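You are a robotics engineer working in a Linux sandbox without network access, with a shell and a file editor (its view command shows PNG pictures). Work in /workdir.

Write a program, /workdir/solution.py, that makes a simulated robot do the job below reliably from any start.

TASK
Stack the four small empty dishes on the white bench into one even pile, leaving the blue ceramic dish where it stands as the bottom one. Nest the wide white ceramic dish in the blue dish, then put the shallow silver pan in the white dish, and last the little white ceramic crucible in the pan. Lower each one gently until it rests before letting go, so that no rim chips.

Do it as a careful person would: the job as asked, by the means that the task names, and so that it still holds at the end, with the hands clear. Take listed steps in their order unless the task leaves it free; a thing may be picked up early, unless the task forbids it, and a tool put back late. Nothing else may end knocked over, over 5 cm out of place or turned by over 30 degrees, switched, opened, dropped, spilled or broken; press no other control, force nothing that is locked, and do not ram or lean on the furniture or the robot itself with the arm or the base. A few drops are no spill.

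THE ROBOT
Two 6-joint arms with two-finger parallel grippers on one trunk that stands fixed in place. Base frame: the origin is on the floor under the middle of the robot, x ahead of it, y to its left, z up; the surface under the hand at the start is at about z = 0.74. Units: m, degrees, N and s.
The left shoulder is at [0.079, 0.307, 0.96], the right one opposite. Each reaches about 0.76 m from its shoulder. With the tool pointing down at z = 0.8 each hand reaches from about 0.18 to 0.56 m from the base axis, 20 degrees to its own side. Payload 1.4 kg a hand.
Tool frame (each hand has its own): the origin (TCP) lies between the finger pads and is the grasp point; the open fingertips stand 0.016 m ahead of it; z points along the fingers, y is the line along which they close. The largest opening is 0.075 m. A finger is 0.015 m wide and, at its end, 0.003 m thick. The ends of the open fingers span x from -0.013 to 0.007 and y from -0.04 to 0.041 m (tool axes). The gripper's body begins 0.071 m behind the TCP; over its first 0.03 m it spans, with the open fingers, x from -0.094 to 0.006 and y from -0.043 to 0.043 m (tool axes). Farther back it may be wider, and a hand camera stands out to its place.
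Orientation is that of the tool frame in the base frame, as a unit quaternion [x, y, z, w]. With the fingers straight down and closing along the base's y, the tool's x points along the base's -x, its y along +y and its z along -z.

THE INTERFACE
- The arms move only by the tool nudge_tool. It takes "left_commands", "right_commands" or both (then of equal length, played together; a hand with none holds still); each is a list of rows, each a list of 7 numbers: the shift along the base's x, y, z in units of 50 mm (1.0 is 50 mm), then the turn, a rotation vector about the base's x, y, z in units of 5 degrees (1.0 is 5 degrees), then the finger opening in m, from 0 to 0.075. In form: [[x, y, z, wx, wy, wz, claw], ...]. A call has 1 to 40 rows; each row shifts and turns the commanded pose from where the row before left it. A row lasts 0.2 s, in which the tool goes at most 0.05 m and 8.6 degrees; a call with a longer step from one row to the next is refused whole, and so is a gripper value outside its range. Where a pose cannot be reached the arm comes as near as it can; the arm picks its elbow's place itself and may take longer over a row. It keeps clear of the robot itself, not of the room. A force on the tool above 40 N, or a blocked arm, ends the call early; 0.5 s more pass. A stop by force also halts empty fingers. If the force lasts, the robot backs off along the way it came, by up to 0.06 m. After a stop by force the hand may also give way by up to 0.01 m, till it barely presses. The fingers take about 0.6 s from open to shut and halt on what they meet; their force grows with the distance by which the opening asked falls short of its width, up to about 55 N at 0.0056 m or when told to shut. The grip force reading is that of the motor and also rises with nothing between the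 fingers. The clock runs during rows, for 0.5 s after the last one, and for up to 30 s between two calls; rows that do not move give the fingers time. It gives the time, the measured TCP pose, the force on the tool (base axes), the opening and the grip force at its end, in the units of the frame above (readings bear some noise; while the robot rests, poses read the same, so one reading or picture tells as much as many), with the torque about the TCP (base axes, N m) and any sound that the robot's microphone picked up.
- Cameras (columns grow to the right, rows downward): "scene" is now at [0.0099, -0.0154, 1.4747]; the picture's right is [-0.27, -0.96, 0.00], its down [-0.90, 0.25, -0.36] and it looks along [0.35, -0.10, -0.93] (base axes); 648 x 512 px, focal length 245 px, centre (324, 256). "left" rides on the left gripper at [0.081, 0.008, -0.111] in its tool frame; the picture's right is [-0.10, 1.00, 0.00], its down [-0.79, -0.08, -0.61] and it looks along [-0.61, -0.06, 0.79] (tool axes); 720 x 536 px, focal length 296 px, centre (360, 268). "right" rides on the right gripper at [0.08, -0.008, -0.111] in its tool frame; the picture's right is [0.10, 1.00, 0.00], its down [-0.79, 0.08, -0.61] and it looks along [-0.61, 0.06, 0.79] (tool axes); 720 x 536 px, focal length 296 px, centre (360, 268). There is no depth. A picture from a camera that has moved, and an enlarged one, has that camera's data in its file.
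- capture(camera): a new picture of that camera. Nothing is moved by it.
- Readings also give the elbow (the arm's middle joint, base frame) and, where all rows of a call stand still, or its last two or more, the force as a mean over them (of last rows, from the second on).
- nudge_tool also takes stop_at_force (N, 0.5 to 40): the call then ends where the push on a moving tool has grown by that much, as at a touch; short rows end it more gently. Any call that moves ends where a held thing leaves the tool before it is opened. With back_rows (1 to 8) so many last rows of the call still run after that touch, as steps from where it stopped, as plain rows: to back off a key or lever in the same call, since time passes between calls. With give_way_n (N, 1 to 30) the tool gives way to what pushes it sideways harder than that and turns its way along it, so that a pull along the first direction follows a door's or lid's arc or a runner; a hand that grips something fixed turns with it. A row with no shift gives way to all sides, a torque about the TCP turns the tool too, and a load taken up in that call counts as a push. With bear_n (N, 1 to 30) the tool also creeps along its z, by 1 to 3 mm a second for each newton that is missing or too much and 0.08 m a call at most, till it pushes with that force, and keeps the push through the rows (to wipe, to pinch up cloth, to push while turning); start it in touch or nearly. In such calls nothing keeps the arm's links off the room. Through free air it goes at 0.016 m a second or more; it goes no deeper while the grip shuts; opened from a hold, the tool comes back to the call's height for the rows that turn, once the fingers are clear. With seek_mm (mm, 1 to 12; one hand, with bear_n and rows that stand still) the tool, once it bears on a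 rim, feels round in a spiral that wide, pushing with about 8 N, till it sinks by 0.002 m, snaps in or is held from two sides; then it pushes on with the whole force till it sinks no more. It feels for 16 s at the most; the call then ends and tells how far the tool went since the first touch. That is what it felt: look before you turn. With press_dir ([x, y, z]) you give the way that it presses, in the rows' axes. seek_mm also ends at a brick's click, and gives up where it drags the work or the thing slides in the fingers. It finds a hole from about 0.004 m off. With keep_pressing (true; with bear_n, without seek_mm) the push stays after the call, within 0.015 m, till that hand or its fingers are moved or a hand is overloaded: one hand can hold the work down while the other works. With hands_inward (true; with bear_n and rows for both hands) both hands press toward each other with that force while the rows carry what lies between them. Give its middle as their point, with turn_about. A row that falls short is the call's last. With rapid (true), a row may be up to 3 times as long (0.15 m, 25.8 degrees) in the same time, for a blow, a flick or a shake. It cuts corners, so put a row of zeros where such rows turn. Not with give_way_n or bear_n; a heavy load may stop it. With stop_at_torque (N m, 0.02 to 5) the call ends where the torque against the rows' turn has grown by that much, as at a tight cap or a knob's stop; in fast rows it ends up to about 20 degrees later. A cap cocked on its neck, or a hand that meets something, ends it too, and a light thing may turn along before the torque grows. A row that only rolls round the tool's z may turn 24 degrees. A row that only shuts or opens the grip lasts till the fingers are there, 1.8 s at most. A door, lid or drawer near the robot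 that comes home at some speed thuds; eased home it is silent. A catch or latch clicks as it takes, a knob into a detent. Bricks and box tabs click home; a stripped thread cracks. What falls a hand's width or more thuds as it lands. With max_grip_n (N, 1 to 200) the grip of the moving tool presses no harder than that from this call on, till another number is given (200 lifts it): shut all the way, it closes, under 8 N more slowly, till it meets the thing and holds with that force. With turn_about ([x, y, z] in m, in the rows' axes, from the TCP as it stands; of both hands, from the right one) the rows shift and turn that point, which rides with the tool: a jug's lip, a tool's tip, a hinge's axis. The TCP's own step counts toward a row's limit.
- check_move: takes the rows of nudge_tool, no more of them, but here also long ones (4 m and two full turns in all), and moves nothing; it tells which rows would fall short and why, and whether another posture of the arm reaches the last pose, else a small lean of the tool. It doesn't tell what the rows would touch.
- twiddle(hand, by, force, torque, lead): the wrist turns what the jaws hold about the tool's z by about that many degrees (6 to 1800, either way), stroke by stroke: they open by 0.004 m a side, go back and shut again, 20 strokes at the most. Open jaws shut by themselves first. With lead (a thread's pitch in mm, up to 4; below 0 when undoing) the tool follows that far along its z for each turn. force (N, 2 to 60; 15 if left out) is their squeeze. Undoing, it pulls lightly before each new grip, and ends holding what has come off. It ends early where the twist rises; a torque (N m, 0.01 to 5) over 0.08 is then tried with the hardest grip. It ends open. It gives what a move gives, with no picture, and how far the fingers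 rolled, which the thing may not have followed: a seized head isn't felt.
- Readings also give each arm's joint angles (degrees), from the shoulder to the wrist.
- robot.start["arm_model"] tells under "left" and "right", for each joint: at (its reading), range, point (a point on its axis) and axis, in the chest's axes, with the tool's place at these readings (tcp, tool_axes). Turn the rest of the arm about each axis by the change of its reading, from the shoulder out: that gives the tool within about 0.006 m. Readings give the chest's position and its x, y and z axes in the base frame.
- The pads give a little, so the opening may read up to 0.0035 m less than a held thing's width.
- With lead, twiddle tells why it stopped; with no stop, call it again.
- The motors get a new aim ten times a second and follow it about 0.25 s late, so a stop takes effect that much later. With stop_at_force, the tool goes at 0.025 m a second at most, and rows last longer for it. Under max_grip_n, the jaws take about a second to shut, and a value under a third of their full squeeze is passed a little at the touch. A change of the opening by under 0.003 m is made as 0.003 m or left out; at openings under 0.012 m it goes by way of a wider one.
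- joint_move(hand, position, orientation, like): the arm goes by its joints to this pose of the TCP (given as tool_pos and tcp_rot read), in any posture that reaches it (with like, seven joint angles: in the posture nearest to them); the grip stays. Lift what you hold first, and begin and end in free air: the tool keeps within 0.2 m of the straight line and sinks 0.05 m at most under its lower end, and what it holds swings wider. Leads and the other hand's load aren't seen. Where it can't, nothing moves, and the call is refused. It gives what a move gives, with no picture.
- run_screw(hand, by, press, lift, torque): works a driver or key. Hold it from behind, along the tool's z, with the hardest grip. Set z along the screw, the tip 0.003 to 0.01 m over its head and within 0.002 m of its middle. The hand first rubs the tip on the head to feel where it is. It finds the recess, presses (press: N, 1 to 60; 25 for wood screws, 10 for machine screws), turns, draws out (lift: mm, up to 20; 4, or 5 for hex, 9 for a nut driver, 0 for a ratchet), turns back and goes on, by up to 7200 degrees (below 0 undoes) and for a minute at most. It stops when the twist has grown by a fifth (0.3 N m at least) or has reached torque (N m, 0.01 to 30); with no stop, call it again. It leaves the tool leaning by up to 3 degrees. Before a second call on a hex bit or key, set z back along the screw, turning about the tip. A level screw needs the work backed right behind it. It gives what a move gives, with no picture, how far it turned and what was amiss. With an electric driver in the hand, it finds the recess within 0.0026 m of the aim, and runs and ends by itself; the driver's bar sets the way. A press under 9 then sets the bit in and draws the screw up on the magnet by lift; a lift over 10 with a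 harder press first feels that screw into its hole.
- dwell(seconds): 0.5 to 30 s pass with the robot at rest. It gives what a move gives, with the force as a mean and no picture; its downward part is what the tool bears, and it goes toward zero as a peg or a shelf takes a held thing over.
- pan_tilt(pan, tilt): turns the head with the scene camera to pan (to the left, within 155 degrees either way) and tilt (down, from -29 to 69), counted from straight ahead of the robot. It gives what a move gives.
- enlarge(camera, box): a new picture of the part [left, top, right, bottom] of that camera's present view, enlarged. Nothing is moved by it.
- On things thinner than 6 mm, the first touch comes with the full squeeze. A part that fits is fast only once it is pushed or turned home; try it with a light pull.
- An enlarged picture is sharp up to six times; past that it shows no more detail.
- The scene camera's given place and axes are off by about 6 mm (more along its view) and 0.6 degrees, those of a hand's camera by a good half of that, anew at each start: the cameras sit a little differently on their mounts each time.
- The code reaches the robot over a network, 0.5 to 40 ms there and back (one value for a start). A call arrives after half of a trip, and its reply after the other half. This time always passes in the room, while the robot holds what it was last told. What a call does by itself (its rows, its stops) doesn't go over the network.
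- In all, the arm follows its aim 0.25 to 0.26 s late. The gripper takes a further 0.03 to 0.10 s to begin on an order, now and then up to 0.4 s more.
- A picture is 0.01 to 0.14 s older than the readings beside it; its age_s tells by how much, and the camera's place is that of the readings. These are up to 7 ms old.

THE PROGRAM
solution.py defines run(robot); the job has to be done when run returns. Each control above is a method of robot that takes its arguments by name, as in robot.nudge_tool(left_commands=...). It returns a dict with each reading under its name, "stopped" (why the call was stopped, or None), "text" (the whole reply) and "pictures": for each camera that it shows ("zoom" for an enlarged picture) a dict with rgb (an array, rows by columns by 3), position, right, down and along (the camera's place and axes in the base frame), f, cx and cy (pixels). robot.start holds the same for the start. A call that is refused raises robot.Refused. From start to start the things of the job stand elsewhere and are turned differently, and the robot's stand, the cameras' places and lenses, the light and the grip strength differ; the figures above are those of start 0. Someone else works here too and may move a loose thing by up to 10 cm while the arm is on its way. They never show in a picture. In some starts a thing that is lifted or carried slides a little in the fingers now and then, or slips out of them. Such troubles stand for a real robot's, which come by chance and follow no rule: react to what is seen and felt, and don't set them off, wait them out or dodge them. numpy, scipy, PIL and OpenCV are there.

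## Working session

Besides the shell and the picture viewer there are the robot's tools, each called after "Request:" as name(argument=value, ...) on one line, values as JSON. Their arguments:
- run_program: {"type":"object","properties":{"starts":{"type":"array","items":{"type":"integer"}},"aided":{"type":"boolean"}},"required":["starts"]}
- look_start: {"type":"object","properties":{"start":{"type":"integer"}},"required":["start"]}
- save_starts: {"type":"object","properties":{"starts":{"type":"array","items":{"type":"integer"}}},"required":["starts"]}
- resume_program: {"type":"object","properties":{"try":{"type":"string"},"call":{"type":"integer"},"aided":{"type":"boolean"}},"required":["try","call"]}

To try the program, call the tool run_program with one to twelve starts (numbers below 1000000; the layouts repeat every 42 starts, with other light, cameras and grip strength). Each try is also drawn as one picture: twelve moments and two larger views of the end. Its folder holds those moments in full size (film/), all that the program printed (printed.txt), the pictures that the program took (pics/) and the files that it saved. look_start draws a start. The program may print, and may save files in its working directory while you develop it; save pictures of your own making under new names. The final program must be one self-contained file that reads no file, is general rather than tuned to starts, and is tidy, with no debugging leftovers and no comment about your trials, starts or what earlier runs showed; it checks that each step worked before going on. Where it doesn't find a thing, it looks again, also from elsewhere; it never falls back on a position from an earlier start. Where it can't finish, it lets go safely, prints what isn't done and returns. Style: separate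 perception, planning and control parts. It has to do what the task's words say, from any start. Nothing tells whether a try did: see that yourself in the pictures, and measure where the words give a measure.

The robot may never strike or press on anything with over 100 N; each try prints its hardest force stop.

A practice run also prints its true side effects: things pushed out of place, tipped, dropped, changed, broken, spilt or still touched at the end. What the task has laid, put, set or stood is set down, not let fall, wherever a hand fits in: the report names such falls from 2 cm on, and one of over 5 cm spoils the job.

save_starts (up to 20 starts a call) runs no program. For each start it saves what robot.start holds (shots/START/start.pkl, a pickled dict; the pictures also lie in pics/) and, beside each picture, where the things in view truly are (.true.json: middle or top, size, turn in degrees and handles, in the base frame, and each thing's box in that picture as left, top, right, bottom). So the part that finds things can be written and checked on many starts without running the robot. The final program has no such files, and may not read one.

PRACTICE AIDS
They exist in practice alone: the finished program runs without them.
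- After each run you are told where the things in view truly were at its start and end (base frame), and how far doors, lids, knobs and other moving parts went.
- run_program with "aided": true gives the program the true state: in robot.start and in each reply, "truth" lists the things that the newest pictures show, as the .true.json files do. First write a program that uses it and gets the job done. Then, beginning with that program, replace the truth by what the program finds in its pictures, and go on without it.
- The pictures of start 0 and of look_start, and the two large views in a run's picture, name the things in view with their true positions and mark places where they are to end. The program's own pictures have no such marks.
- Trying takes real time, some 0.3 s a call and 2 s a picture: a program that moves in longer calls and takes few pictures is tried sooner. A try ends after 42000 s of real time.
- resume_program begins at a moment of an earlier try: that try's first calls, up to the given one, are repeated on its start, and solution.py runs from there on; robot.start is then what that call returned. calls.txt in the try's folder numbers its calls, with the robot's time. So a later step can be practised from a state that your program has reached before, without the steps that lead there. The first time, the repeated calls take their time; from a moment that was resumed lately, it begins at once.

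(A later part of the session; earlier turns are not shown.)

```bash
cd /workdir && cat src/e_ctl.py
```

```text
# ------------------------------------------------------------------- control

class Link:
    """The robot's controls and its newest readings."""

    def __init__(self, robot):
        self.robot, self.readings = robot, robot.start

    def call(self, name, **arguments):
        try:
            reply = getattr(self.robot, name)(**arguments)
        except self.robot.Refused as refusal:
            raise Trouble(f'{name} was refused: {refusal}') from None
        if 'left_tool_pos' in reply:
            self.readings = reply
        return reply

    def enlarge(self, camera, box):
        return View(self.call('enlarge', camera=camera, box=box)['pictures']['zoom'])


class Arm:
    """One soft arm with its gripper and camera.

    A joint only follows once its aim leads by more than its friction, it rests a
    little off its aim, and it sags under a load; all three are made up for. The read
    pose of the hand is off by some degrees and millimetres; level and rise correct its
    turn and its height, and are taken from dishes that are known to stand flat.
    """
    STIFFNESS = np.array([80.0, 80.0, 80.0, 10.0, 10.0, 10.0])
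    FRICTION = np.radians([0.2, 0.72, 0.36, 0.3, 0.24, 0.25])
    LEAST_STEP = np.radians([0.07, 0.07, 0.1, 0.15, 0.2, 0.3])
    LOST = np.radians(3.5)  # a joint that is farther from its aim than this no longer has that aim
    SWING = np.radians(4)   # the most that a big joint turns in a row; faster links run on through their play
    DOWN = np.diag([-1.0, 1.0, -1.0])

    def __init__(self, link, side):
        start = link.readings
        self.link, self.side = link, side
        self.body = Kinematics(start['arm_model'][side], np.array(start['chest position']))
        self.home = np.array([0.2, 0.45 if side == 'left' else -0.45, 1.0])
        self.level, self.rise = np.eye(3), 0.0
        self.offset = np.zeros(6)
        self.opening = min(self.read('width'), 0.075)
        self.grip = None
        self.aim = self.sent = self.joints()
        place, turn = self.pose()
        self.lens = View(start['pictures'][side])
        self.lens.eye, self.lens.axes = (self.lens.eye - place) @ turn, self.lens.axes @ turn
        self.calibrated = False

    def read(self, name):
        return self.link.readings[f'{self.side}_{name}']

    def joints(self):
        """The joint angles, sharpened by the finer reading of the tool's place."""
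        angles = np.radians(self.read('joint angles'))[self.body.real]
        place, _, jacobian = self.body.forward(angles)
        rows = jacobian[:3]
        return angles + rows.T @ np.linalg.solve(rows @ rows.T + 0.01 * np.eye(3), self.read('tool_pos') - place)

    def pose(self):
        return self.read('tool_pos') + self.rise * UP, self.level @ Rotation.from_quat(self.read('tcp_rot')).as_matrix()

    def as_read(self, place, turn):
        return place - self.rise * UP, self.level.T @ turn

    def holding(self):
        return self.grip.dish.carried_by(*self.pose())

    def pose_for(self, goal, azimuth):
        """The pose that puts the held dish at the goal, tipped toward the robot if the reach calls for it."""
        for lean in np.radians([0, 3, 6, 10, 14]):
            place, turn = self.grip.pose(goal.tipped(turn_by(lean * np.cross(heading(azimuth), UP))), azimuth)
            if self.body.slack([self.as_read(place, turn)]) > np.radians(12):
                break
        return place, turn

    def block_ahead(self):
        """The room just beyond the body of the hand, where something must be if the hand has run into a fixture."""
        place, turn = self.pose()
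        hand = place + hand_points(self.opening) @ turn.T
        low, high = hand.min(0), hand.max(0)
        return Block(np.array([high[0] - 0.01, low[1], place[2] + 0.04]), np.array([1.0, high[1], place[2] + 0.15]))

    def _sag(self, angles):
        if self.grip is None:
            return 0.0
        _, turn, jacobian = self.body.forward(angles)
        lift = self.grip.dish.shape.load * UP
        return jacobian.T @ np.r_[lift, np.cross(turn @ self.grip.dish.centre, lift)] / self.STIFFNESS

    def _resume_here(self):
        """Take it that the arm's command is where the arm now is."""
        self.aim = self.joints()
        self.sent = self.aim + self._sag(self.aim)

    def _play(self, path, **options):
        rows, sent = [], [self.sent, *(angles + self._sag(angles) for angles in path)]
        poses = [self.body.forward(angles)[:2] for angles in sent]
        for (start, turned), (place, turn), swing in zip(poses, poses[1:], np.abs(np.diff(sent, axis=0))):
            twist = np.degrees(turn_vector(turn @ turned.T))
            count = int(max(np.linalg.norm(place - start) / 0.048, np.linalg.norm(twist) / 8.4,
                            swing[:3].max() / self.SWING)) + 1
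            rows += [np.r_[(place - start) / 0.05 / count, twist / 5 / count, self.opening].tolist()] * count
        for first in range(0, len(rows), 40):
            reply = self.link.call('nudge_tool', **{f'{self.side}_commands': rows[first:first + 40]}, **options)
            if reply['stopped']:
                self._resume_here()
                kind = Dropped if 'held thing' in reply['stopped'] else Blocked
                raise kind(f'the {self.side} arm stopped: {reply["stopped"]}')
        self.aim, self.sent = path[-1], sent[-1]

    def travel(self, poses, step=0.03):
        """Go through the poses along straight lines, to within a centimetre or so."""
        path = self.body.route(self.aim, [self.as_read(*pose) for pose in poses], step)
        if path is None:
            raise Trouble(f'a way is out of reach of the {self.side} arm')
        self._play(path)
        if np.abs(self.aim - self.joints()).max() > self.LOST:
            self.offset = np.zeros(6)
            self._resume_here()

    def creep(self, place, turn, step=0.01, learn=True):
        """Make a short move from where the arm has got to, leading each joint by its friction."""
        now = self.joints()
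        goal = self.body.solve(*self.as_read(place, turn), now)
        if goal is None:
            raise Trouble(f'a pose is out of reach of the {self.side} arm')
        change = goal - now
        moving = np.abs(change) > self.LEAST_STEP
        first = np.where(moving, now + self.offset + np.sign(change) * self.FRICTION, self.aim)
        count = int(max(np.linalg.norm(place - self.pose()[0]) / step, np.abs(change).max() / 0.06)) + 1
        self._play([first + moving * change * share for share in np.linspace(0, 1, count + 1)])
        if learn:
            self.offset = np.clip(self.offset + 0.5 * moving * (goal - self.joints()), -0.04, 0.04)

    def settle(self, place, turn, within=0.0012, step=0.01, may_touch=False):
        """Creep until the hand is there. Where it may touch something, it tries less hard and learns nothing."""
        offset = self.offset
        for attempt in range(2 if may_touch else 3):
            self.creep(place, turn, step)
            miss = np.linalg.norm(self.pose()[0] - place)
            if miss < within or (attempt and miss > 0.015):
                break
        if may_touch or miss > 0.015:
            self.offset = offset
        if miss > 0.015:
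            raise Blocked(f'something holds up the {self.side} hand')

    def shift(self, by, step=0.005):
        place, turn = self.pose()
        self.creep(place + by, turn, step, learn=False)

    def set_fingers(self, opening, rows=4, **options):
        self.opening = opening
        self._play([self.aim] * rows, **options)

    def relax(self):
        """Neither press nor carry any more."""
        self.grip = None
        self._play([self.joints() + self.offset] * 2)

    def go_home(self):
        self.level, self.rise = np.eye(3), 0.0
        place, turn = self.pose()
        if np.linalg.norm(place - self.home) < 0.03:
            return
        gate = self.body.gate(place)
        way_out = [(place - 0.035 * turn[:, 2], turn), (gate, turn)] if place[2] < gate[2] else []
        if self.body.route(self.aim, [*way_out, (self.home, self.DOWN)], 0.03):
            self.travel([*way_out, (self.home, self.DOWN)])
            return
        angles = self.body.solve(self.home, self.DOWN, self.body.rest)
        like = np.zeros(len(self.read('joint angles')))
        like[self.body.real] = np.degrees(angles)
        self.link.call('joint_move', hand=self.side, position=self.home.tolist(), like=like.tolist(),
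                       orientation=Rotation.from_matrix(self.DOWN).as_quat().tolist())
        self.aim = self.sent = angles

    def view(self, points):
        """An enlarged picture of these points from the hand camera, with the fingers marked as in the way."""
        place, turn = self.pose()
        view = self.link.enlarge(self.side, self.lens.box_around((points - place) @ turn, 12))
        view.eye, view.axes = place + turn @ self.lens.eye, self.lens.axes @ turn.T
        recess = 0.007 if self.grip and not self.grip.dish.shape.flare else 0.0  # a rim shows in front of the pads
        view.block(place + gripper_parts(self.read('width') + recess) @ turn.T)
        return view

    def look_over_bench(self, aside):
        """A picture of this hand's half of the bench from high over its front edge."""
        self.opening = 0.02
        place = np.array([0.32, np.sign(self.home[1]) * aside, BENCH + 0.22])
        self.travel([(place, turn_by(np.radians([0, -10, 0])) @ self.DOWN)])
        return self.view(np.array([[x, place[1] + y, BENCH] for x in (0.3, 0.7) for y in (-0.35, 0.35)]))

    def level_by(self, dish, known):
        """Correct the hand's pose so that the dish stands flat and as high as the known one; gives it as it then is."""
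        place, correction = self.pose()[0], turn_onto(dish.axis, UP)
        centre = place + correction @ (dish.centre - place)
        self.level, self.rise = correction @ self.level, self.rise + known.centre[2] - centre[2]
        return replace(dish, centre=np.r_[centre[:2], known.centre[2]], axis=UP)

    def pose_before(self, spot):
        """A pose in which the camera sees the fingertips against this spot."""
        out = unit((spot - self.body.pivots[0]) * [1, 1, 0])
        turn = frame(UP, out) @ turn_by(np.radians([0, -15, 0])) @ self.DOWN
        return spot - turn @ (TIP + 0.11 * unit(TIP - self.lens.eye)), turn

    def calibrate(self, spot):
        """Find where the camera sits from the fingertips, seen against a clear spot of the bench."""
        place, turn = self.pose_before(spot)
        self.opening = 0.06
        self.travel([(self.body.gate(place), turn), (place, turn)])
        sightings = []
        for opening in (0.06, 0.02):
            self.set_fingers(opening)
            place, turn = self.pose()
            view = self.view(place + (TIP + [[0, -0.05, 0.015], [0, 0.05, -0.03]]) @ turn.T)
            sightings.append((self.read('width'), find_fingertips(view, place, turn, self.read('width'))))
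        sightings = [sighting for sighting in sightings if sighting[1] is not None]
        eye = eye_from_fingertips(sightings) if sightings else None
        if eye is not None and np.linalg.norm(eye - self.lens.eye) < 0.012:
            self.lens.eye, self.calibrated = eye, True


class Job:
    ROUNDS = 16

    def __init__(self, robot):
        self.link = Link(robot)
        self.arms = {side: Arm(self.link, side) for side in ('left', 'right')}
        self.bodies = {side: arm.body for side, arm in self.arms.items()}
        self.mishaps = Counter()
        self.felt = {shape: [] for shape in PILE}  # what the hand has run into at work on each dish
        self.placed = ()  # the dishes that the next survey should show in the pile
        self.fallen = False  # whether the next dish may have fallen onto the pile
        self.pan_centred = False
        self.survey = None

    def run(self):
        widely = False
        for attempt in range(self.ROUNDS + 1):
            try:
                self.look_around(attempt, widely)
                if len(self.survey.pile) == len(PILE) or attempt == self.ROUNDS:
                    break
                self.advance(PILE[len(self.survey.pile)])
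                widely = False
            except Trouble as trouble:
                print(f'Looking again: {trouble}.')
                widely = isinstance(trouble, Unseen)
                self.fallen = not self.fallen if widely else self.fallen or isinstance(trouble, Dropped)
        stacked = len(self.survey.pile) if self.survey else 1
        missing = ', '.join(shape.name for shape in PILE[stacked:])
        print(f'Not done, not in the pile: {missing}.' if missing else 'The four dishes are in one even pile.')

    def look_around(self, attempt, widely):
        """Take the hands out of the way and survey the bench; a search uses wider head turns and the hand cameras."""
        hand_views = []
        for arm in self.arms.values():
            arm.go_home()
            if widely:
                hand_views.append(arm.look_over_bench((0.15, 0.35)[attempt % 2]))
                arm.go_home()
        self.link.call('pan_tilt', pan=(0, 1, -1)[attempt % 3] * (15 if widely else 6), tilt=48 if widely else 55)
        wide = View(self.link.call('capture', camera='scene')['pictures']['scene'])
        pile = self.survey.pile[:2] if self.survey and self.fallen else []
        patch = np.array([[x, y, BENCH] for x in (0.3, 0.72) for y in (-0.27, 0.27)])
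        close_ups = [self.link.enlarge('scene', wide.box_around(patch + [0, y, 0], 0))
                     for y in (0.42, 0, -0.42, *(dish.centre[1] for dish in pile[:1]))]
        self.survey = Survey(wide, close_ups, hand_views, pile)

    def advance(self, shape):
        """Take the next dish into the pile, or hand it over by way of the bench."""
        doubted, self.placed = shape in self.placed, ()
        if doubted or shape not in self.survey.loose:
            raise Unseen(f'the {shape.name} does not show {"in the pile" if doubted else "anywhere"}')
        if self.survey.over_pile(self.survey.loose[shape]) and len(self.survey.dishes()) < len(PILE):
            raise Unseen(f'another dish may lie in the {shape.name}')
        if shape is CRUCIBLE and (not self.pan_centred or self.survey.pile[-1].leans()):
            return self.tidy_pan()
        self.survey.blocks += self.felt[shape]
        plan = plan_transfer(self.bodies, self.survey, shape, self.mishaps)
        arm = self.arms[plan.side]
        self.calibrate(arm)
        try:
            origin = self.reach_for(arm, plan)
        except Blocked:
            self.felt[shape].append(arm.block_ahead())
            raise
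        try:
            self.take(arm, plan, origin)
            self.fallen = False
            if plan.base is None:
                return self.put_on_bench(arm, plan.goal, plan.put_from)
            base = self.put_in_pile(arm, plan)
            self.placed = PILE[:PILE.index(shape) + 1]
            if shape is PAN:
                self.centre_pan(arm, base)
                self.pan_centred = True
        except Trouble as trouble:
            self.mishaps[shape, plan.side] += 1
            if isinstance(trouble, Blocked):
                self.felt[shape].append(arm.block_ahead())
            self.give_up(arm, plan, origin)
            raise

    def tidy_pan(self):
        """Go to a pan that is in the white dish but has not been centred there, and centre it."""
        self.pan_centred, self.fallen = True, False
        base = replace(self.survey.pile[1], shape=NEST)
        seat = base.seat_for(PAN)
        plan = max(transfers(self.bodies, seat, seat, self.survey), key=lambda way: way.merit, default=None)
        if plan:
            arm = self.arms[plan.side]
            self.calibrate(arm)
            self.hover(arm, plan, PAN.let_go_by)
            self.centre_pan(arm, self.sight(arm, base, 0.036))

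    def calibrate(self, arm):
        """Calibrate the hand's camera over an open spot near its shoulder; try other spots if that fails."""
        spots, room = self.survey.free_spots(0.05)
        if arm.calibrated or not len(spots):
            return
        gaps = [self.survey.fixture_gap(place + hand_points(0.06) @ turn.T)
                for place, turn in map(arm.pose_before, spots)]
        stretch = apart(spots, arm.body.pivots[0] + [0.42, 0, 0])
        cost = stretch - 5 * np.minimum(room, 0.09) - 20 * np.minimum(gaps, 0.045)
        for _ in range(3):
            spot = spots[cost.argmin()]
            arm.calibrate(spot)
            if arm.calibrated:
                return
            cost += apart(spots, spot) < 0.08

    @staticmethod
    def sight(arm, guess, span):
        """Measure a loose dish with the hand camera."""
        view = arm.view(np.r_[guess.bounds(span), [arm.pose()[0]]])
        dish = (search if span > 0.02 else locate)(view, guess, span)
        seen = dish.likely() if np.linalg.norm(dish.centre - guess.centre) < 0.008 else dish.sure()
        if not seen or angle_between(dish.axis, guess.axis) > np.radians(15):
            raise Trouble(f'the {guess.shape.name} is not where it was')
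        return dish if guess.tilt() else arm.level_by(dish, guess)

    @staticmethod
    def sight_held(arm, around=(), others=(), anew=False):
        """Measure how the dish sits in the fingers; gives the picture, which also shows the points around."""
        place, turn = arm.pose()
        view = arm.view(np.array([*arm.holding().bounds(0.015), place, *around]))
        held = refind(view, arm.holding(), turn[:, 1]) if anew else recheck(view, arm.holding(), others)
        if not held.likely():
            raise Dropped(f'the {held.shape.name} is not in the fingers')
        arm.grip = replace(arm.grip, dish=held.seen_from(place, turn))
        view.block([held.bounds(0)])
        return view

    def find_base(self, arm, guess):
        base = search(self.sight_held(arm, guess.bounds(0.035), anew=True), guess, 0.035)
        if not base.sure():
            raise Trouble('the pile is not where it was')
        return arm.level_by(base, guess)

    def follow_base(self, arm, before):
        base = follow(self.sight_held(arm, before.bounds(0.012), [before.moved(0.002 * UP)]), before)
        if not base.likely():
            raise Trouble('the pile is lost from sight')
        return arm.level_by(base, before)

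    @staticmethod
    def sight_pan(arm, base):
        """Measure the pile and the pan that lies in it."""
        view = arm.view(np.r_[base.bounds(0.012), [arm.pose()[0]]])
        base = follow(view, base)
        pan = pan_in(view, base)
        if not (base.likely() and pan.likely()):
            raise Trouble('the pan does not show in the pile')
        return base, pan

    @staticmethod
    def hover(arm, plan, opening):
        """Bring the hand high over the dish, turned as for the grip."""
        place, turn = plan.grip.pose(plan.dish, plan.take_from)
        arm.opening, above = opening, plan.grip.raised(HOVER, place, turn)
        arm.travel([(arm.body.gate(place), turn), above])
        if np.linalg.norm(arm.pose()[0] - above[0]) > 0.025:
            raise Blocked(f'the hand does not get over the {plan.dish.shape.name}')

    def reach_for(self, arm, plan):
        """Bring the open fingers close to the dish, looking on the way; gives the dish as the hand sees it."""
        shape = plan.dish.shape
        self.hover(arm, plan, shape.open_to)
        dish = self.sight(arm, plan.dish, 0.036)
        for _ in range(4):
            place, turn = plan.grip.pose(dish, plan.take_from)
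            arm.settle(place - (shape.grip_depth + 0.018) * turn[:, 2], turn, 0.003)
            before, dish = dish, self.sight(arm, dish, 0.012)
            if apart(before.centre, dish.centre) < 0.005:
                return dish
        raise Trouble(f'the {shape.name} does not keep still')

    def take(self, arm, plan, dish):
        """Put the fingers round the dish or its wall, close them, and lift it a little."""
        shape = dish.shape
        entry = np.array([0, 0, -0.0025]) + 0.0015 * plan.grip.outward if shape.flare else np.zeros(3)
        for _ in range(5):
            place, turn = plan.grip.pose(dish, plan.take_from)
            arm.settle(place + turn @ entry, turn, 0.002, 0.006, may_touch=True)
            dish = self.sight(arm, dish, 0.008)
            place, turn = arm.pose()
            miss = (plan.grip.pose(dish, plan.take_from)[0] - place) @ turn + entry
            if (np.abs(miss[:2]) < [0.005, 0.0035]).all() and -0.005 < miss[2] < 0.0015 + 0.05 * shape.grip_depth:
                break
            if miss[2] > 0.003:
                arm.settle(place + turn @ (miss - [0, 0, miss[2] + 0.006]), turn, 0.002, may_touch=True)
        else:
            raise Blocked(f'the fingers do not get round the {shape.name}')
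        if shape.flare:
            arm.opening = 0.012
            arm.shift(turn @ (miss - entry), 0.001)
        arm.set_fingers(0.0, 7, max_grip_n=shape.squeeze)
        arm.grip = replace(plan.grip, dish=dish.seen_from(*arm.pose()))
        arm.settle(*plan.grip.raised(CLEAR, *arm.pose()), 0.005, 0.005)
        self.sight_held(arm, anew=True)

    def carry(self, arm, end, azimuth):
        way = carry_way(self.survey, arm.grip, arm.holding(), arm.grip.azimuth(arm.pose()[1]), end, azimuth)
        arm.travel([arm.pose_for(*stage) for stage in way], 0.021)

    def put_on_bench(self, arm, goal, azimuth):
        self.carry(arm, goal.moved(CLEAR * UP), azimuth)
        arm.settle(*arm.pose_for(goal.moved(CLEAR * UP), azimuth), 0.003)
        self.lower(arm, goal, azimuth, 0.018)
        self.release(arm)

    def put_in_pile(self, arm, plan):
        """Centre the dish over the pile by sight, let it down till it rests there, and let go."""
        shape, base, azimuth = plan.dish.shape, plan.base, plan.put_from
        depth, aside = plan.goal.centre[2] - base.centre[2], shape.aside * heading(azimuth)

        def over_base(height):
            return Dish(shape, base.centre + height * UP + aside, UP)

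        off_camera = -arm.grip.pose(plan.goal, azimuth)[1][:, 0] * [0.025, 0.025, 0] * bool(shape.flare)
        self.carry(arm, over_base(shape.height + SKIM).moved(off_camera), azimuth)
        base = self.find_base(arm, base)
        for height, within in ((shape.height + SKIM, 0.005), (shape.height + 0.008, 0.002), (depth + 0.013, 0.002)):
            for _ in range(3):
                arm.settle(*arm.pose_for(over_base(height), azimuth), 0.6 * within, 0.005, height < shape.height)
                base = self.follow_base(arm, base)
                held = arm.holding()
                if apart(held.sole(), over_base(height).sole()) < within and held.tilt() < shape.askew / 2:
                    break
        allowance = np.zeros(3)
        for tolerance in np.array([0.0028, 0.0035, 0.0045, 0.007]) + shape.aside / 2:
            self.lower(arm, over_base(depth).moved(allowance), azimuth, 0.003)
            base = self.follow_base(arm, base)
            held = arm.holding()
            miss = held.sole() - over_base(depth).sole()
            if np.hypot(*miss[:2]) < tolerance and miss[2] < 0.0028 + tolerance / 4 and held.tilt() < shape.askew:
                self.release(arm)
                return base
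            allowance = np.clip(allowance - 0.5 * miss * [1, 1, 0], -0.004, 0.004)
            arm.shift(0.008 * UP)
            arm.settle(*arm.pose_for(over_base(depth + 0.013).moved(allowance), azimuth), may_touch=True)
            base = self.follow_base(arm, base)
        raise Blocked(f'the {shape.name} does not go down into its seat')

    def centre_pan(self, arm, base):
        """Slide the pan to the middle with the fingertips; the outer finger had no room to set it down there."""
        turn = arm.pose()[1]
        base, pan = self.sight_pan(arm, base)
        if apart(base.centre, pan.centre) < 0.003:
            return
        way, rim = unit((base.centre - pan.centre) * [1, 1, 0]), base.seat_for(PAN).centre[2]
        for height in (0.008, -0.005):
            tips = np.r_[pan.centre[:2], rim + height] + 0.026 * way
            arm.settle(tips - turn @ TIP_MID, turn, 0.002, 0.006, height < 0)
            base, pan = self.sight_pan(arm, base)
        for _ in range(6):
            miss, tips = base.centre - pan.centre, arm.pose()[0] + turn @ TIP_MID
            if miss @ way < 0.0015:
                break
            arm.shift(np.r_[miss[:2], base.seat_for(PAN).centre[2] - 0.005 - tips[2]], 0.002)
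            base, pan = self.sight_pan(arm, base)
        arm.shift(0.02 * UP - 0.012 * way)

    @staticmethod
    def lower(arm, goal, azimuth, doubt):
        """Let the dish down in small steps until the hand no longer follows; the goal's height is known to doubt.

        A soft arm that bears on something slides outward, so the steps below the goal go inward as well.
        """
        step, outward = min(0.003, doubt / 2), unit((goal.centre - arm.body.pivots[0]) * [1, 1, 0])
        stalls = 0
        for height in (doubt + 0.004, *np.arange(doubt, -doubt - 0.008, -step)):
            before = arm.holding().sole()[2]
            shift = height * UP + 0.8 * np.clip(height, -0.003, 0) * outward
            arm.creep(*arm.pose_for(goal.moved(shift), azimuth), 0.002, learn=False)
            above = arm.holding().sole()[2] - goal.sole()[2]
            stalls = stalls + 1 if before - arm.holding().sole()[2] < step / 2 else 0
            expected = above < 0.002 and doubt < 0.005
            if stalls >= (1 if expected else 2) and above - height > (0.002 if expected else 0.004):
                return
        raise Trouble(f'the {goal.shape.name} does not come to rest')

    def release(self, arm):
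        grip, width = arm.grip, arm.read('width')
        arm.relax()
        for more in (0, 0.004, 0.008):
            arm.set_fingers(min(width + grip.dish.shape.let_go_by + more, 0.075), 5)
            if arm.read('grip_force') < 2:
                break
        self.back_out(arm)

    @staticmethod
    def back_out(arm):
        """Draw the fingers back along their length."""
        arm.shift(-0.035 * arm.pose()[1][:, 2], 0.004)

    def give_up(self, arm, plan, origin):
        """Free the hand: what it still holds is set down where it came from, else on a free spot, else right below."""
        shape, spots = origin.shape, self.survey.free_spots(origin.shape.radius + 0.02, but=origin.shape)[0]
        spots = [standing(shape, spot) for spot in spots[np.argsort(apart(spots, origin.centre - [0.1, 0, 0]))[:1]]]
        for goal in (*([] if self.survey.over_pile(plan.dish) or origin.leans() else [origin]), *spots, None):
            if arm.grip is None or arm.read('width') < 0.0008:
                arm.grip = None
                return self.back_out(arm)
            with suppress(Trouble):
                if goal is None:
                    return self.put_below(arm)
                arm.shift(0.015 * UP)
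                return self.put_on_bench(arm, goal, plan.take_from)
        self.release(arm)

    def put_below(self, arm):
        held = arm.holding()
        doubt = (held.sole()[2] - BENCH + 0.02) / 2
        self.lower(arm, held.moved(-doubt * UP), arm.grip.azimuth(arm.pose()[1]), doubt)
        self.release(arm)


def run(robot):
    Job(robot).run()
```

```bash
cd /workdir && cat src/b_perc.py src/c_survey.py
```

```text
# ---------------------------------------------------------------- perception

class View:
    """A picture with its camera."""

    def __init__(self, picture):
        self.rgb = picture['rgb'].astype(np.float32)
        self.eye = np.array(picture['position'], float)
        left, _, right = np.linalg.svd(np.array([picture[key] for key in ('right', 'down', 'along')], float))
        self.axes = left @ right
        self.focal = picture['f']
        self.middle = np.array([picture['cx'], picture['cy']]) - 0.5
        self.blocked = np.zeros(self.rgb.shape[:2], bool)
        self._slopes = {}

    def to_pixels(self, local):
        return self.middle + self.focal * local[..., :2] / np.maximum(local[..., 2:], 1e-3)

    def project(self, points):
        return self.to_pixels((points - self.eye) @ self.axes.T)

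    def rays(self, pixels):
        flat = (pixels - self.middle) / self.focal
        return np.concatenate([flat, np.ones_like(flat[..., :1])], -1) @ self.axes

    def at_height(self, point, height):
        """The point at this height that lies on the same line of sight."""
        return self.eye + (point - self.eye) * (height - self.eye[2]) / (point[2] - self.eye[2])

    def scale(self, point):
        """Pixels per metre at the point."""
        return self.focal / max((point - self.eye) @ self.axes[2], 0.02)

    def box_around(self, points, pad):
        size = np.array(self.blocked.shape[::-1])
        pixels = self.project(np.asarray(points))
        low = np.clip(pixels.min(0) - pad, 0, size - 40)
        high = np.clip(pixels.max(0) + pad, low + 40, size)
        return [int(value) for value in (*low, *high)]

    def block(self, bodies):
        """Leave out what lies behind these convex bodies, each given by its corners."""
        mask = np.ones(self.blocked.shape, np.uint8)
        for corners in bodies:
            cv2.fillConvexPoly(mask, cv2.convexHull(np.rint(self.project(corners)).astype(np.int32)), 0)
        self.blocked |= cv2.distanceTransform(mask, cv2.DIST_L2, 3) <= 0.001 * self.scale(bodies[0][0]) + 2

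    def shows(self, pixels):
        height, width = self.blocked.shape
        u, v = np.rint(pixels[..., 0]).astype(int), np.rint(pixels[..., 1]).astype(int)
        inside = (u >= 3) & (u < width - 3) & (v >= 3) & (v < height - 3)
        return inside & ~self.blocked[np.clip(v, 0, height - 1), np.clip(u, 0, width - 1)]

    @staticmethod
    def sample(image, pixels):
        flat = pixels.reshape(-1, pixels.shape[-2], 2).astype(np.float32)
        values = cv2.remap(image, flat, None, cv2.INTER_LINEAR, borderMode=cv2.BORDER_REPLICATE)
        return values.reshape(*pixels.shape[:-1], -1)

    def colours(self, points):
        return self.sample(self.rgb, self.project(points))

    def contrast(self, edge, pixels, outward, blur=1.0):
        """The height of the step across the edge at these pixels, in grey levels."""
        key = (edge.tint, round(blur, 1))
        if key not in self._slopes:
            smooth = cv2.GaussianBlur(self.rgb @ np.float32(edge.tint), (0, 0), key[1])
            self._slopes[key] = np.dstack([cv2.Sobel(smooth, -1, 1, 0), cv2.Sobel(smooth, -1, 0, 1)]) * key[1] * 0.31
        step = -(self.sample(self._slopes[key], pixels) * outward).sum(-1) * self.shows(pixels)
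        return step if edge.part == 'rim' else np.abs(step)


def squash(step, knee=6.0):
    return step / (np.abs(step) + knee)


def side_lines(eye, dish, edge, count):
    """Points down both sides of a conical wall where the line of sight grazes it, with the ways out and along."""
    (radius, depth), sight = edge.down_to, eye - dish.centre + edge.depth * dish.axis
    slope, level = (edge.radius - radius) / (depth - edge.depth), sight - (sight @ dish.axis) * dish.axis
    cos = min((edge.radius + slope * sight @ dish.axis) / np.linalg.norm(level), 0.9)
    sides = np.repeat([-1, 1], count // 2)[:, None] * np.cross(dish.axis, unit(level))
    radial = cos * unit(level) + np.sqrt(1 - cos ** 2) * sides
    along = -dish.axis - slope * radial
    down = np.abs(np.linspace(-1, 1, count))[:, None] * (depth - edge.depth)
    return dish.centre - edge.depth * dish.axis + edge.radius * radial + down * along, radial, along


def outline(view, dish, edge, others, count=120):
    """Points along an edge, their pixels, the outward normals in the picture, and which are in plain sight."""
    shape = dish.shape
    if edge.down_to:
        points, radial, along = side_lines(view.eye, dish, edge, count)
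    else:
        radial = spokes(dish.axis, count)
        points, along = dish.centre - edge.depth * dish.axis + edge.radius * radial, np.cross(dish.axis, radial)
    pixels = view.project(points)
    along = view.project(points + 1e-4 * along) - pixels
    normals = along[:, ::-1] * [1, -1] / np.maximum(np.linalg.norm(along, axis=1, keepdims=True), 1e-12)
    normals *= np.sign(((view.project(points + 1e-4 * radial) - pixels) * normals).sum(1))[:, None]
    seen = np.ones(count, bool)
    if edge.part == 'floor':
        seen = ~dish.hides(view.eye, points - 0.002 * radial + 0.001 * dish.axis)
    elif edge.part == 'foot':
        facing = radial - dish.axis * (shape.radius - shape.foot) / shape.height
        sight = view.eye - points
        seen = (facing * sight).sum(1) > 0.1 * np.linalg.norm(sight, axis=1)
    for other in others:
        seen &= ~other.hides(view.eye, points)
    return points, pixels, normals, seen


def agreement(view, dish, others=()):
    """From 0 to 1: how much of the dish's visible outline lies on edges of the picture."""
    total, weight = 0.0, 15.0
    for edge in dish.shape.edges:
        _, pixels, normals, seen = outline(view, dish, edge, others)
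        seen &= view.shows(pixels)
        near = pixels + np.array([-1.0, 0.0, 1.0])[:, None, None] * normals
        step = ndimage.uniform_filter1d(view.contrast(edge, near, normals), 3, axis=1, mode='wrap').max(0)
        total += edge.weight * squash(np.maximum(step, 0))[seen].sum()
        weight += edge.weight * seen.sum()
    return total / weight


def nearest_edges(view, edge, pixels, normals, spread):
    """For each outline pixel: how far along its normal the best edge lies, and how good that edge is."""
    shifts = np.linspace(-2.5, 2.5, 25) * spread
    step = view.contrast(edge, pixels + shifts[:, None, None] * normals, normals, 1.0 if spread < 3 else 1.5)
    step = np.maximum(ndimage.uniform_filter1d(step, 3, axis=1, mode='wrap'), 0)
    low, mid, high = step[:-2], step[1:-1], step[2:]
    merit = ((mid > low) & (mid >= high)) * squash(mid, 10.0) * np.exp(-0.25 * (shifts[1:-1, None] / spread) ** 2)
    peak = merit.argmax(0), np.arange(len(pixels))
    fine = 0.5 * (high - low)[peak] / np.maximum((2 * mid - low - high)[peak], 1e-6)
    return shifts[peak[0] + 1] + np.clip(fine, -0.5, 0.5) * (shifts[1] - shifts[0]), merit[peak]


def refine(view, dish, others=(), lean=0.1, drift=0.02):
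    """Draw the dish onto the nearest edges; its axis and place are expected to be right within lean and drift."""
    expected = dish
    prior = np.array([drift, drift, drift, lean, lean]) ** -2
    for reach in (0.003, 0.003, 0.002, 0.002, 0.0012, 0.0012, 0.0007, 0.0007, 0.0004, 0.0004):
        spread = max(reach * view.scale(dish.centre), 1.0)
        tips = np.array(across(dish.axis))
        rows, misses, weights = [], [], []
        for edge in dish.shape.edges:
            points, pixels, normals, seen = outline(view, dish, edge, others)
            miss, merit = nearest_edges(view, edge, pixels, normals, spread)
            moves = [*np.eye(3), *(np.cross(tip, points - dish.centre) for tip in tips)]
            rows.append(np.stack([((view.project(points + 1e-5 * move) - pixels) * normals).sum(1) * 1e5
                                  for move in moves], 1))
            misses.append(miss)
            weights.append(edge.weight * merit * (seen & view.shows(pixels)))
        rows, miss, weight = np.vstack(rows), np.concatenate(misses), np.concatenate(weights)
        pull = prior * np.r_[expected.centre - dish.centre, tips @ np.cross(dish.axis, expected.axis)]
        change = np.zeros(5)
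        for _ in range(4):
            trust = 0.3 * weight / (spread ** 2 + ((miss - rows @ change) / 0.6) ** 2)
            change = np.linalg.solve(rows.T @ (trust[:, None] * rows) + np.diag(prior), rows.T @ (trust * miss) + pull)
        dish = replace(dish, centre=dish.centre + change[:3], axis=turn_by(change[3:] @ tips) @ dish.axis)
    return replace(dish, score=agreement(view, dish, others))


def best(fits):
    return max(filter(None, fits), key=lambda dish: dish.score, default=None)


def best_places(view, guess, centres, others=(), keep=6):
    """The dish at those of a grid of centres where its outline best meets the picture's edges."""
    local = ((centres - view.eye) @ view.axes.T).astype(np.float32)
    blur = float(np.clip(0.0009 * view.scale(guess.centre), 1.0, 3.0))
    total = np.zeros(centres.shape[:3], np.float32)
    for edge in guess.shape.edges:
        points, _, normals, seen = outline(view, guess, edge, others, 36)
        for point, normal in zip(points[seen], normals[seen]):
            pixels = view.to_pixels(local + view.axes @ (point - guess.centre))
            total += edge.weight * squash(view.contrast(edge, pixels, normal, blur))
    peaks = np.argwhere(total == ndimage.maximum_filter(total, (3, 5, 5)))
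    peaks = peaks[np.argsort(-total[tuple(peaks.T)])[:keep]]
    return [replace(guess, centre=centres[tuple(peak)]) for peak in peaks]


def locate(view, guess, span, others=(), lean=0.1):
    """The best fit of a dish within about span of the guess; the others may hide parts of it."""
    sight = unit(guess.centre - view.eye)
    first, second = across(sight)
    grid = np.arange(-span, span + 1e-6, 0.0015)
    depths = np.linspace(-span, span, 2 * int(span / 0.005) + 3)
    centres = guess.centre + depths[:, None, None, None] * sight + grid[:, None, None] * first + grid[:, None] * second
    fits = [refine(view, start, others, lean) for start in (guess, *best_places(view, guess, centres, others))]
    return max(fits, key=lambda dish: dish.score - 0.04 * (np.linalg.norm(dish.centre - guess.centre) / span) ** 2)


def search(view, guess, span):
    """Like locate, for an axis that may be off by some degrees: a weak fit is also tried from tilted guesses."""
    fits = [locate(view, guess, span)]
    if fits[0].score < guess.shape.sure + 0.06:
        fits += [locate(view, replace(guess, axis=unit(guess.axis + 0.1 * way)), span) for way in spokes(guess.axis, 4)]
    return best(fits)


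def askew_fits(view, shape, top):
    """Fits of a dish that lies on this top of the pile or leans against it, at tilts at which its inside shows."""
    steps = np.arange(-0.12, 0.121, 0.002)
    centres = top.centre + np.stack(np.meshgrid([-0.015, 0.015], steps, steps, indexing='ij')[::-1], -1)
    guesses = [Dish(shape, top.centre, np.cos(tilt) * UP + np.sin(tilt) * way) for tilt in np.radians([0, 14, 28, 42])
               for way in spokes(UP, 1 + int(28 * np.sin(tilt)))]
    return [refine(view, start, lean=0.15) for guess in guesses if guess.axis @ unit(view.eye - top.centre) > 0.3
            for start in best_places(view, guess, centres, keep=2)]


def pan_in(view, base):
    """The fit of the pan in the white dish, where it lies flat or leans on the wall."""
    flat = locate(view, base.seat_for(PAN), 0.012, [base], lean=0.05)
    if flat.score > PAN.sure + 0.12:
        return flat
    guesses = [Dish(PAN, base.centre + 0.014 * way, unit(UP - 0.42 * way)) for way in spokes(UP, 10)]
    leaning = best(locate(view, guess, 0.015, [base], lean=0.15) for guess in guesses)
    return leaning if leaning.score > max(flat.score + 0.05, PAN.sure) else flat


def follow(view, dish):
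    """The fit of a standing dish that was measured a moment ago, of which only an arc may show."""
    fit = refine(view, dish, lean=0.01, drift=0.0015)
    near = locate(view, dish, 0.012, lean=0.02)
    fit = near if near.score > fit.score + 0.03 else fit
    if not fit.sure() and (far := locate(view, dish, 0.035)).sure() and far.score > fit.score + 0.1:
        return far
    return fit


def recheck(view, dish, others=()):
    """A held dish as it was, unless the picture shows that it has slid in the fingers."""
    fit, score = locate(view, dish, 0.015, others, lean=0.2), agreement(view, dish, others)
    return fit if fit.score > score + 0.07 else replace(dish, score=score)


def refind(view, dish, closing):
    """A dish that has been lifted or carried; one that is held whole may have swung into line with the fingers."""
    swings = [turn_by(angle * closing) for angle in np.radians([0] if dish.shape.flare else [0, -15])]
    return best(locate(view, replace(dish, axis=swing @ dish.axis), 0.015, lean=0.2) for swing in swings)


def find_fingertips(view, place, turn, opening):
    """The lines of sight to both fingertips in tool axes, or None unless both stand out clearly."""
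    grey, zoom, tips = cv2.GaussianBlur(view.rgb.mean(2), (0, 0), 0.8), 3, []
    for side in (-1, 1):
        tip = place + turn @ (TIP + [0, side * (opening + TIP_GAP) / 2, 0])
        mm = view.scale(tip) * 1e-3 * zoom
        size = int(30 * mm / zoom)
        centre = view.project(tip) + [0, 3 * mm / zoom]
        patch = cv2.resize(cv2.getRectSubPix(grey, (size, size), tuple(centre)), None, fx=zoom, fy=zoom)
        dark, light = np.percentile(patch[-size:], 8), np.median(patch[:size])
        labels, _ = ndimage.label(patch < dark + 0.3 * (light - dark))
        rows, columns = np.nonzero(labels == np.bincount(labels[-size:].ravel(), minlength=2)[1:].argmax() + 1)
        if light < 1.5 * dark or not len(rows) or rows.min() == 0:
            return None
        top = rows.min()
        narrow, wide = (np.sum(rows == top + int(below * mm)) / mm for below in (2, 6))
        if not (2.0 < narrow < 5.5 and 4.0 < wide < 10.5):
            return None
        spot = np.array([columns[rows < top + 1.5 * mm].mean(), top])
        tips.append(centre + (spot - (size * zoom - 1) / 2) / zoom)
    return view.rays(np.array(tips)) @ turn


def eye_from_fingertips(sightings):
    """Where the hand camera sits in tool axes, from (opening, lines of sight) pairs; None if they disagree."""
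    rows, values = [[0, 0, 0, 0.1]], [0.1 * TIP_GAP]
    for opening, rays in sightings:
        for side, ray in zip((-1, 1), rays):
            for normal in across(unit(ray)):
                rows.append([*normal, -side * normal[1] / 2])
                values.append(normal @ (TIP + [0, side * opening / 2, 0]))
    solution = np.linalg.lstsq(rows, values, rcond=None)[0]
    return solution[:3] if np.abs(np.array(rows) @ solution - values).max() < 0.0005 else None




def bench_grid(step, height=BENCH):
    """Points over the part of the bench that the arms can reach, as rows (x) by columns (y)."""
    xs, ys = np.meshgrid(np.arange(0.26, 0.78, step), np.arange(-0.8, 0.8, step), indexing='ij')
    return np.stack([xs, ys, np.full_like(xs, height)], -1)


def ring_peaks(view, shape, keep=4, step=0.0015):
    """The places on the whole bench where the picture shows most of a rim of this size."""
    plane = bench_grid(step, BENCH + shape.height)
    plane = plane[:, view.shows(view.project(plane)).any(0)]
    colours, shown = view.colours(plane), view.shows(view.project(plane))
    total = np.zeros(shown.shape, np.float32)
    for edge in shape.edges[:2]:
        slope_x, slope_y = np.gradient(cv2.GaussianBlur(colours @ np.float32(edge.tint), (0, 0), 0.7))
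        for x, y, _ in spokes(UP, 40):
            votes = np.float32(squash(-2.5 * (slope_x * x + slope_y * y)) * shown)
            inward = np.float32([[1, 0, -y * edge.radius / step], [0, 1, -x * edge.radius / step]])
            total += edge.weight * cv2.warpAffine(votes, inward, votes.shape[::-1])
    peaks = np.argwhere(total == ndimage.maximum_filter(total, 9))
    return [Dish(shape, plane[tuple(peak)], UP) for peak in peaks[np.argsort(-total[tuple(peaks.T)])[:keep]]]


def colour_of_bench(view):
    grid = bench_grid(0.004)
    middle = (np.abs(grid[..., 0] - 0.48) < 0.06) & (np.abs(grid[..., 1]) < 0.4) & view.shows(view.project(grid))
    return np.median(view.colours(grid)[middle], 0)


def tone(view, points, bench_colour):
    """The median colour at these points, as a share of the bench's."""
    return np.median(view.colours(points.reshape(1, -1, 3))[0], 0) / bench_colour


def wall_is_blue(view, dish, bench_colour, outside):
    """Whether the near wall is blue on its outside, or else the far wall on its inside."""
    shape, radial = dish.shape, spokes(dish.axis, 72)
    facing = radial @ unit((view.eye - dish.centre) * [1, 1, 0])
    radial = radial[facing > 0.7] if outside else radial[facing < -0.7]
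    shares = np.array([0.55, 0.65, 0.75] if outside else [0.25, 0.35, 0.45])[:, None, None]
    wall = dish.centre + radial * (shape.radius + (shape.foot - shape.radius) * shares)
    red, _, blue = tone(view, wall - dish.axis * shape.height * shares, bench_colour)
    return blue > 1.1 * red


def has_its_colour(view, dish, bench_colour):
    shape = dish.shape
    rings = np.concatenate([spokes(dish.axis, 24) * share for share in (0.3, 0.6, 0.85)])
    colour = tone(view, dish.centre + shape.radius * rings, bench_colour)
    if shape in (BLUE, WHITE) and wall_is_blue(view, dish, bench_colour, False) != (shape is BLUE):
        return False
    return shape.shade[0] < colour.mean() < shape.shade[1] and (shape is BLUE or colour.max() < 1.3 * colour.min())


def sanding_tables(view, bench_colour):
    """The sander's table, if it shows: it juts out over the bench from under a pink disc in a black guard."""
    grid, ring = bench_grid(0.004, BENCH + 0.213)[50:], spokes(heading(0), 24)
    inner, outer, guard = (view.colours(grid[:, :, None] + radius * ring[ring[:, 2] > -0.3]) / bench_colour
                           for radius in (0.04, 0.064, 0.08))
    red, green, blue = np.moveaxis(np.concatenate([inner, outer], 2), -1, 0)
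    pink = np.clip((red - green - np.abs(green - blue)) / 0.1, 0, 1).mean(2)
    score = ndimage.gaussian_filter(pink - guard.mean((2, 3)), 1)
    disc = grid.reshape(-1, 3)[score.argmax()]
    return [Block(disc + [-0.152, -0.082, -0.05], disc + [0.1, 0.082, -0.02])] if score.max() > 0.25 else []


class Survey:
    """What the head camera shows: the even part of the pile, the loose dishes, the open bench and the fixtures.

    A fallen dish can hide the pile, so the pile may be given as it stood before the fall.
    """
    STEP = 0.002

    def __init__(self, wide, close_ups, hand_views=(), pile=()):
        self.wide, self.close_ups, self.hand_views = wide, close_ups, hand_views
        self.grid, self.bench_colour = bench_grid(self.STEP), colour_of_bench(wide)
        self.pile, self.loose = list(pile), {}
        if not pile:
            self.pile.append(self._blue())
        for shape in PILE[len(self.pile):]:
            self._add(shape, after_fall=bool(pile))
        self.room = self._open_bench()
        self.back = self._back_line()
        self.blocks = sanding_tables(wide, self.bench_colour)

    def dishes(self, but=None):
        return [dish for dish in (*self.pile, *self.loose.values()) if dish.shape is not but]

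    def over_pile(self, dish):
        return apart(dish.centre, self.pile[0].centre) < BLUE.radius

    def _close_up(self, point):
        return min(self.close_ups, key=lambda view: abs(view.project(point)[0] - view.rgb.shape[1] / 2))

    def _on_bench(self, shape, by_hand=False):
        """The best fit of a dish that stands on the bench, or None."""
        found = []
        for view in self.hand_views if by_hand else self.close_ups:
            bench_colour = colour_of_bench(view) if by_hand else self.bench_colour
            for peak in ring_peaks(view, shape):
                dish = refine(view, peak, self.dishes(), lean=0.1 if by_hand else 0.02)
                if dish.score > shape.sure + 0.04 * by_hand and has_its_colour(view, dish, bench_colour):
                    centre = dish.centre if by_hand else view.at_height(dish.centre, BENCH + shape.height)
                    found.append(replace(standing(shape, centre), score=dish.score))
        return best(fit for fit in found if all(other.distance(fit.sole()) > shape.foot / 2 for other in self.dishes()))

    def _in_pile(self, shape):
        """The fit of a dish in the top of the pile, or None."""
        seat = self.pile[-1].seat_for(shape)
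        view = self._close_up(seat.centre)
        dish = locate(view, seat, 0.012 if shape is PAN else 0.024, self.pile[1:], lean=0.05)
        if not (dish.sure() and has_its_colour(view, dish, self.bench_colour)):
            return None
        return replace(dish, centre=view.at_height(dish.centre, seat.centre[2]))

    def _askew(self, shape):
        """The fit of a dish that lies on the pile or leans against it, as high as it must be to rest so; or None."""
        top = self.pile[-1]
        view = self._close_up(top.centre)
        dish = best(fit for fit in askew_fits(view, shape, top) if has_its_colour(view, fit, self.bench_colour))
        if not (dish and dish.score > shape.sure + 0.04 and (dish.leans() or self.over_pile(dish))):
            return None
        dip = shape.foot * np.sin(dish.tilt())
        lowest = max(top.centre[2] - 1.4 * dip, top.sole()[2]) if self.over_pile(dish) else BENCH
        return replace(dish, centre=view.at_height(dish.centre, lowest + dip + shape.height * dish.axis[2]))

    def _blue_under(self, white):
        """The blue dish, if its wall shows under the white dish; else None."""
        view = self._close_up(white.centre)
        blue = standing(BLUE, view.at_height(white.centre, BENCH + BLUE.height + WHITE.seat))
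        return blue if wall_is_blue(view, blue, self.bench_colour, True) else None

    def _blue(self):
        blue = self._on_bench(BLUE)
        white = None if blue else self._on_bench(WHITE)
        blue = blue or (white and self._blue_under(white)) or self._on_bench(BLUE, by_hand=True)
        if not blue:
            raise Unseen('the blue dish is not in sight')
        return blue

    def _add(self, shape, after_fall):
        """Find a dish and count it as loose or as part of the pile.

        A white dish that has fallen can be wedged at a slant too small to see, so it is set down anew.
        A pan that has fallen into the white dish need only be slid to the middle.
        """
        is_next, top = shape is PILE[len(self.pile)], self.pile[-1]
        fallen = after_fall and is_next and shape.flare
        nested = self._in_pile(shape) if is_next else None
        dish = best([nested, self._on_bench(shape)]) or self._on_bench(shape, by_hand=True)
        askew = self._askew(shape) if fallen else None
        if askew and (not dish or askew.score > dish.score + (0.05 if dish is nested else -0.02)):
            dish = askew
        if not dish:
            return
        if fallen and shape is PAN and apart(dish.centre, top.centre) < 0.036:
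            self.pile.append(replace(top.seat_for(PAN), axis=dish.axis if dish.leans() else UP))
        elif not fallen and dish is nested and self._is_even(dish):
            self.pile.append(replace(dish, axis=UP))
        else:
            self.loose[shape] = dish

    def _is_even(self, dish):
        return dish.tilt() < 1.5 * dish.shape.askew and apart(dish.centre, self.pile[:2][-1].centre) < 0.012

    def _open_bench(self):
        """For each cell of the grid, how far it is from the bench's edges and from fixtures."""
        plain = np.zeros(self.grid.shape[:2], bool)
        for view in self.close_ups:
            logs = np.log(view.colours(self.grid) + 10)
            steep = [np.abs(ndimage.gaussian_filter(logs.mean(-1), blur, order=order))
                     for blur, order in (((0.8, 4), (1, 0)), ((4, 0.8), (0, 1)))]
            like_bench = np.abs(logs - np.log(self.bench_colour + 10)).max(-1) < 0.5
            plain |= view.shows(view.project(self.grid)) & like_bench & (np.maximum(*steep) < 0.022)
        for dish in self.dishes():
            plain |= dish.hides(self.wide.eye, self.grid.reshape(-1, 3), 0.012).reshape(plain.shape)
        plain |= ndimage.binary_fill_holes(plain)
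        room = ndimage.distance_transform_edt(np.pad(plain, 1))[1:-1, 1:-1] * self.STEP
        labels, _ = ndimage.label(room > 0.02)
        return room * (labels > 0) * np.isin(labels, [labels[self._cell(dish.centre)] for dish in self.dishes()])

    def _back_line(self):
        """For each column of the grid, where fixtures begin; notches from shadows and bays behind dishes left out."""
        back = np.where(self.room.any(0), ((self.grid[..., 0] + 0.012) * (self.room > 0)).max(0), 1.0)
        return ndimage.grey_opening(ndimage.grey_closing(back, int(0.08 / self.STEP)), int(0.16 / self.STEP))

    def room_at(self, points):
        return self.room[self._cell(points)]

    def fixture_gap(self, points):
        """How far the nearest of these points stays from what stands behind the open bench or hangs over it."""
        before_back = self.back[self._cell(points)[1]] - points[:, 0]
        return np.min([before_back, *(block.distance(points) for block in self.blocks)])

    def _cell(self, points):
        cells = np.rint((points - self.grid[0, 0])[..., :2] / self.STEP).astype(int)
        return tuple(np.clip(cells, 0, np.array(self.grid.shape[:2]) - 1).T)

    def free_spots(self, radius, but=None):
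        """Points of the bench with this much clear bench all round, and how much they have."""
        spots = self.grid[::12, ::12].reshape(-1, 3)
        room = np.min([self.room_at(spots), *(dish.distance(spots) for dish in self.dishes(but))], 0)
        return spots[room > radius], room[room > radius]
```

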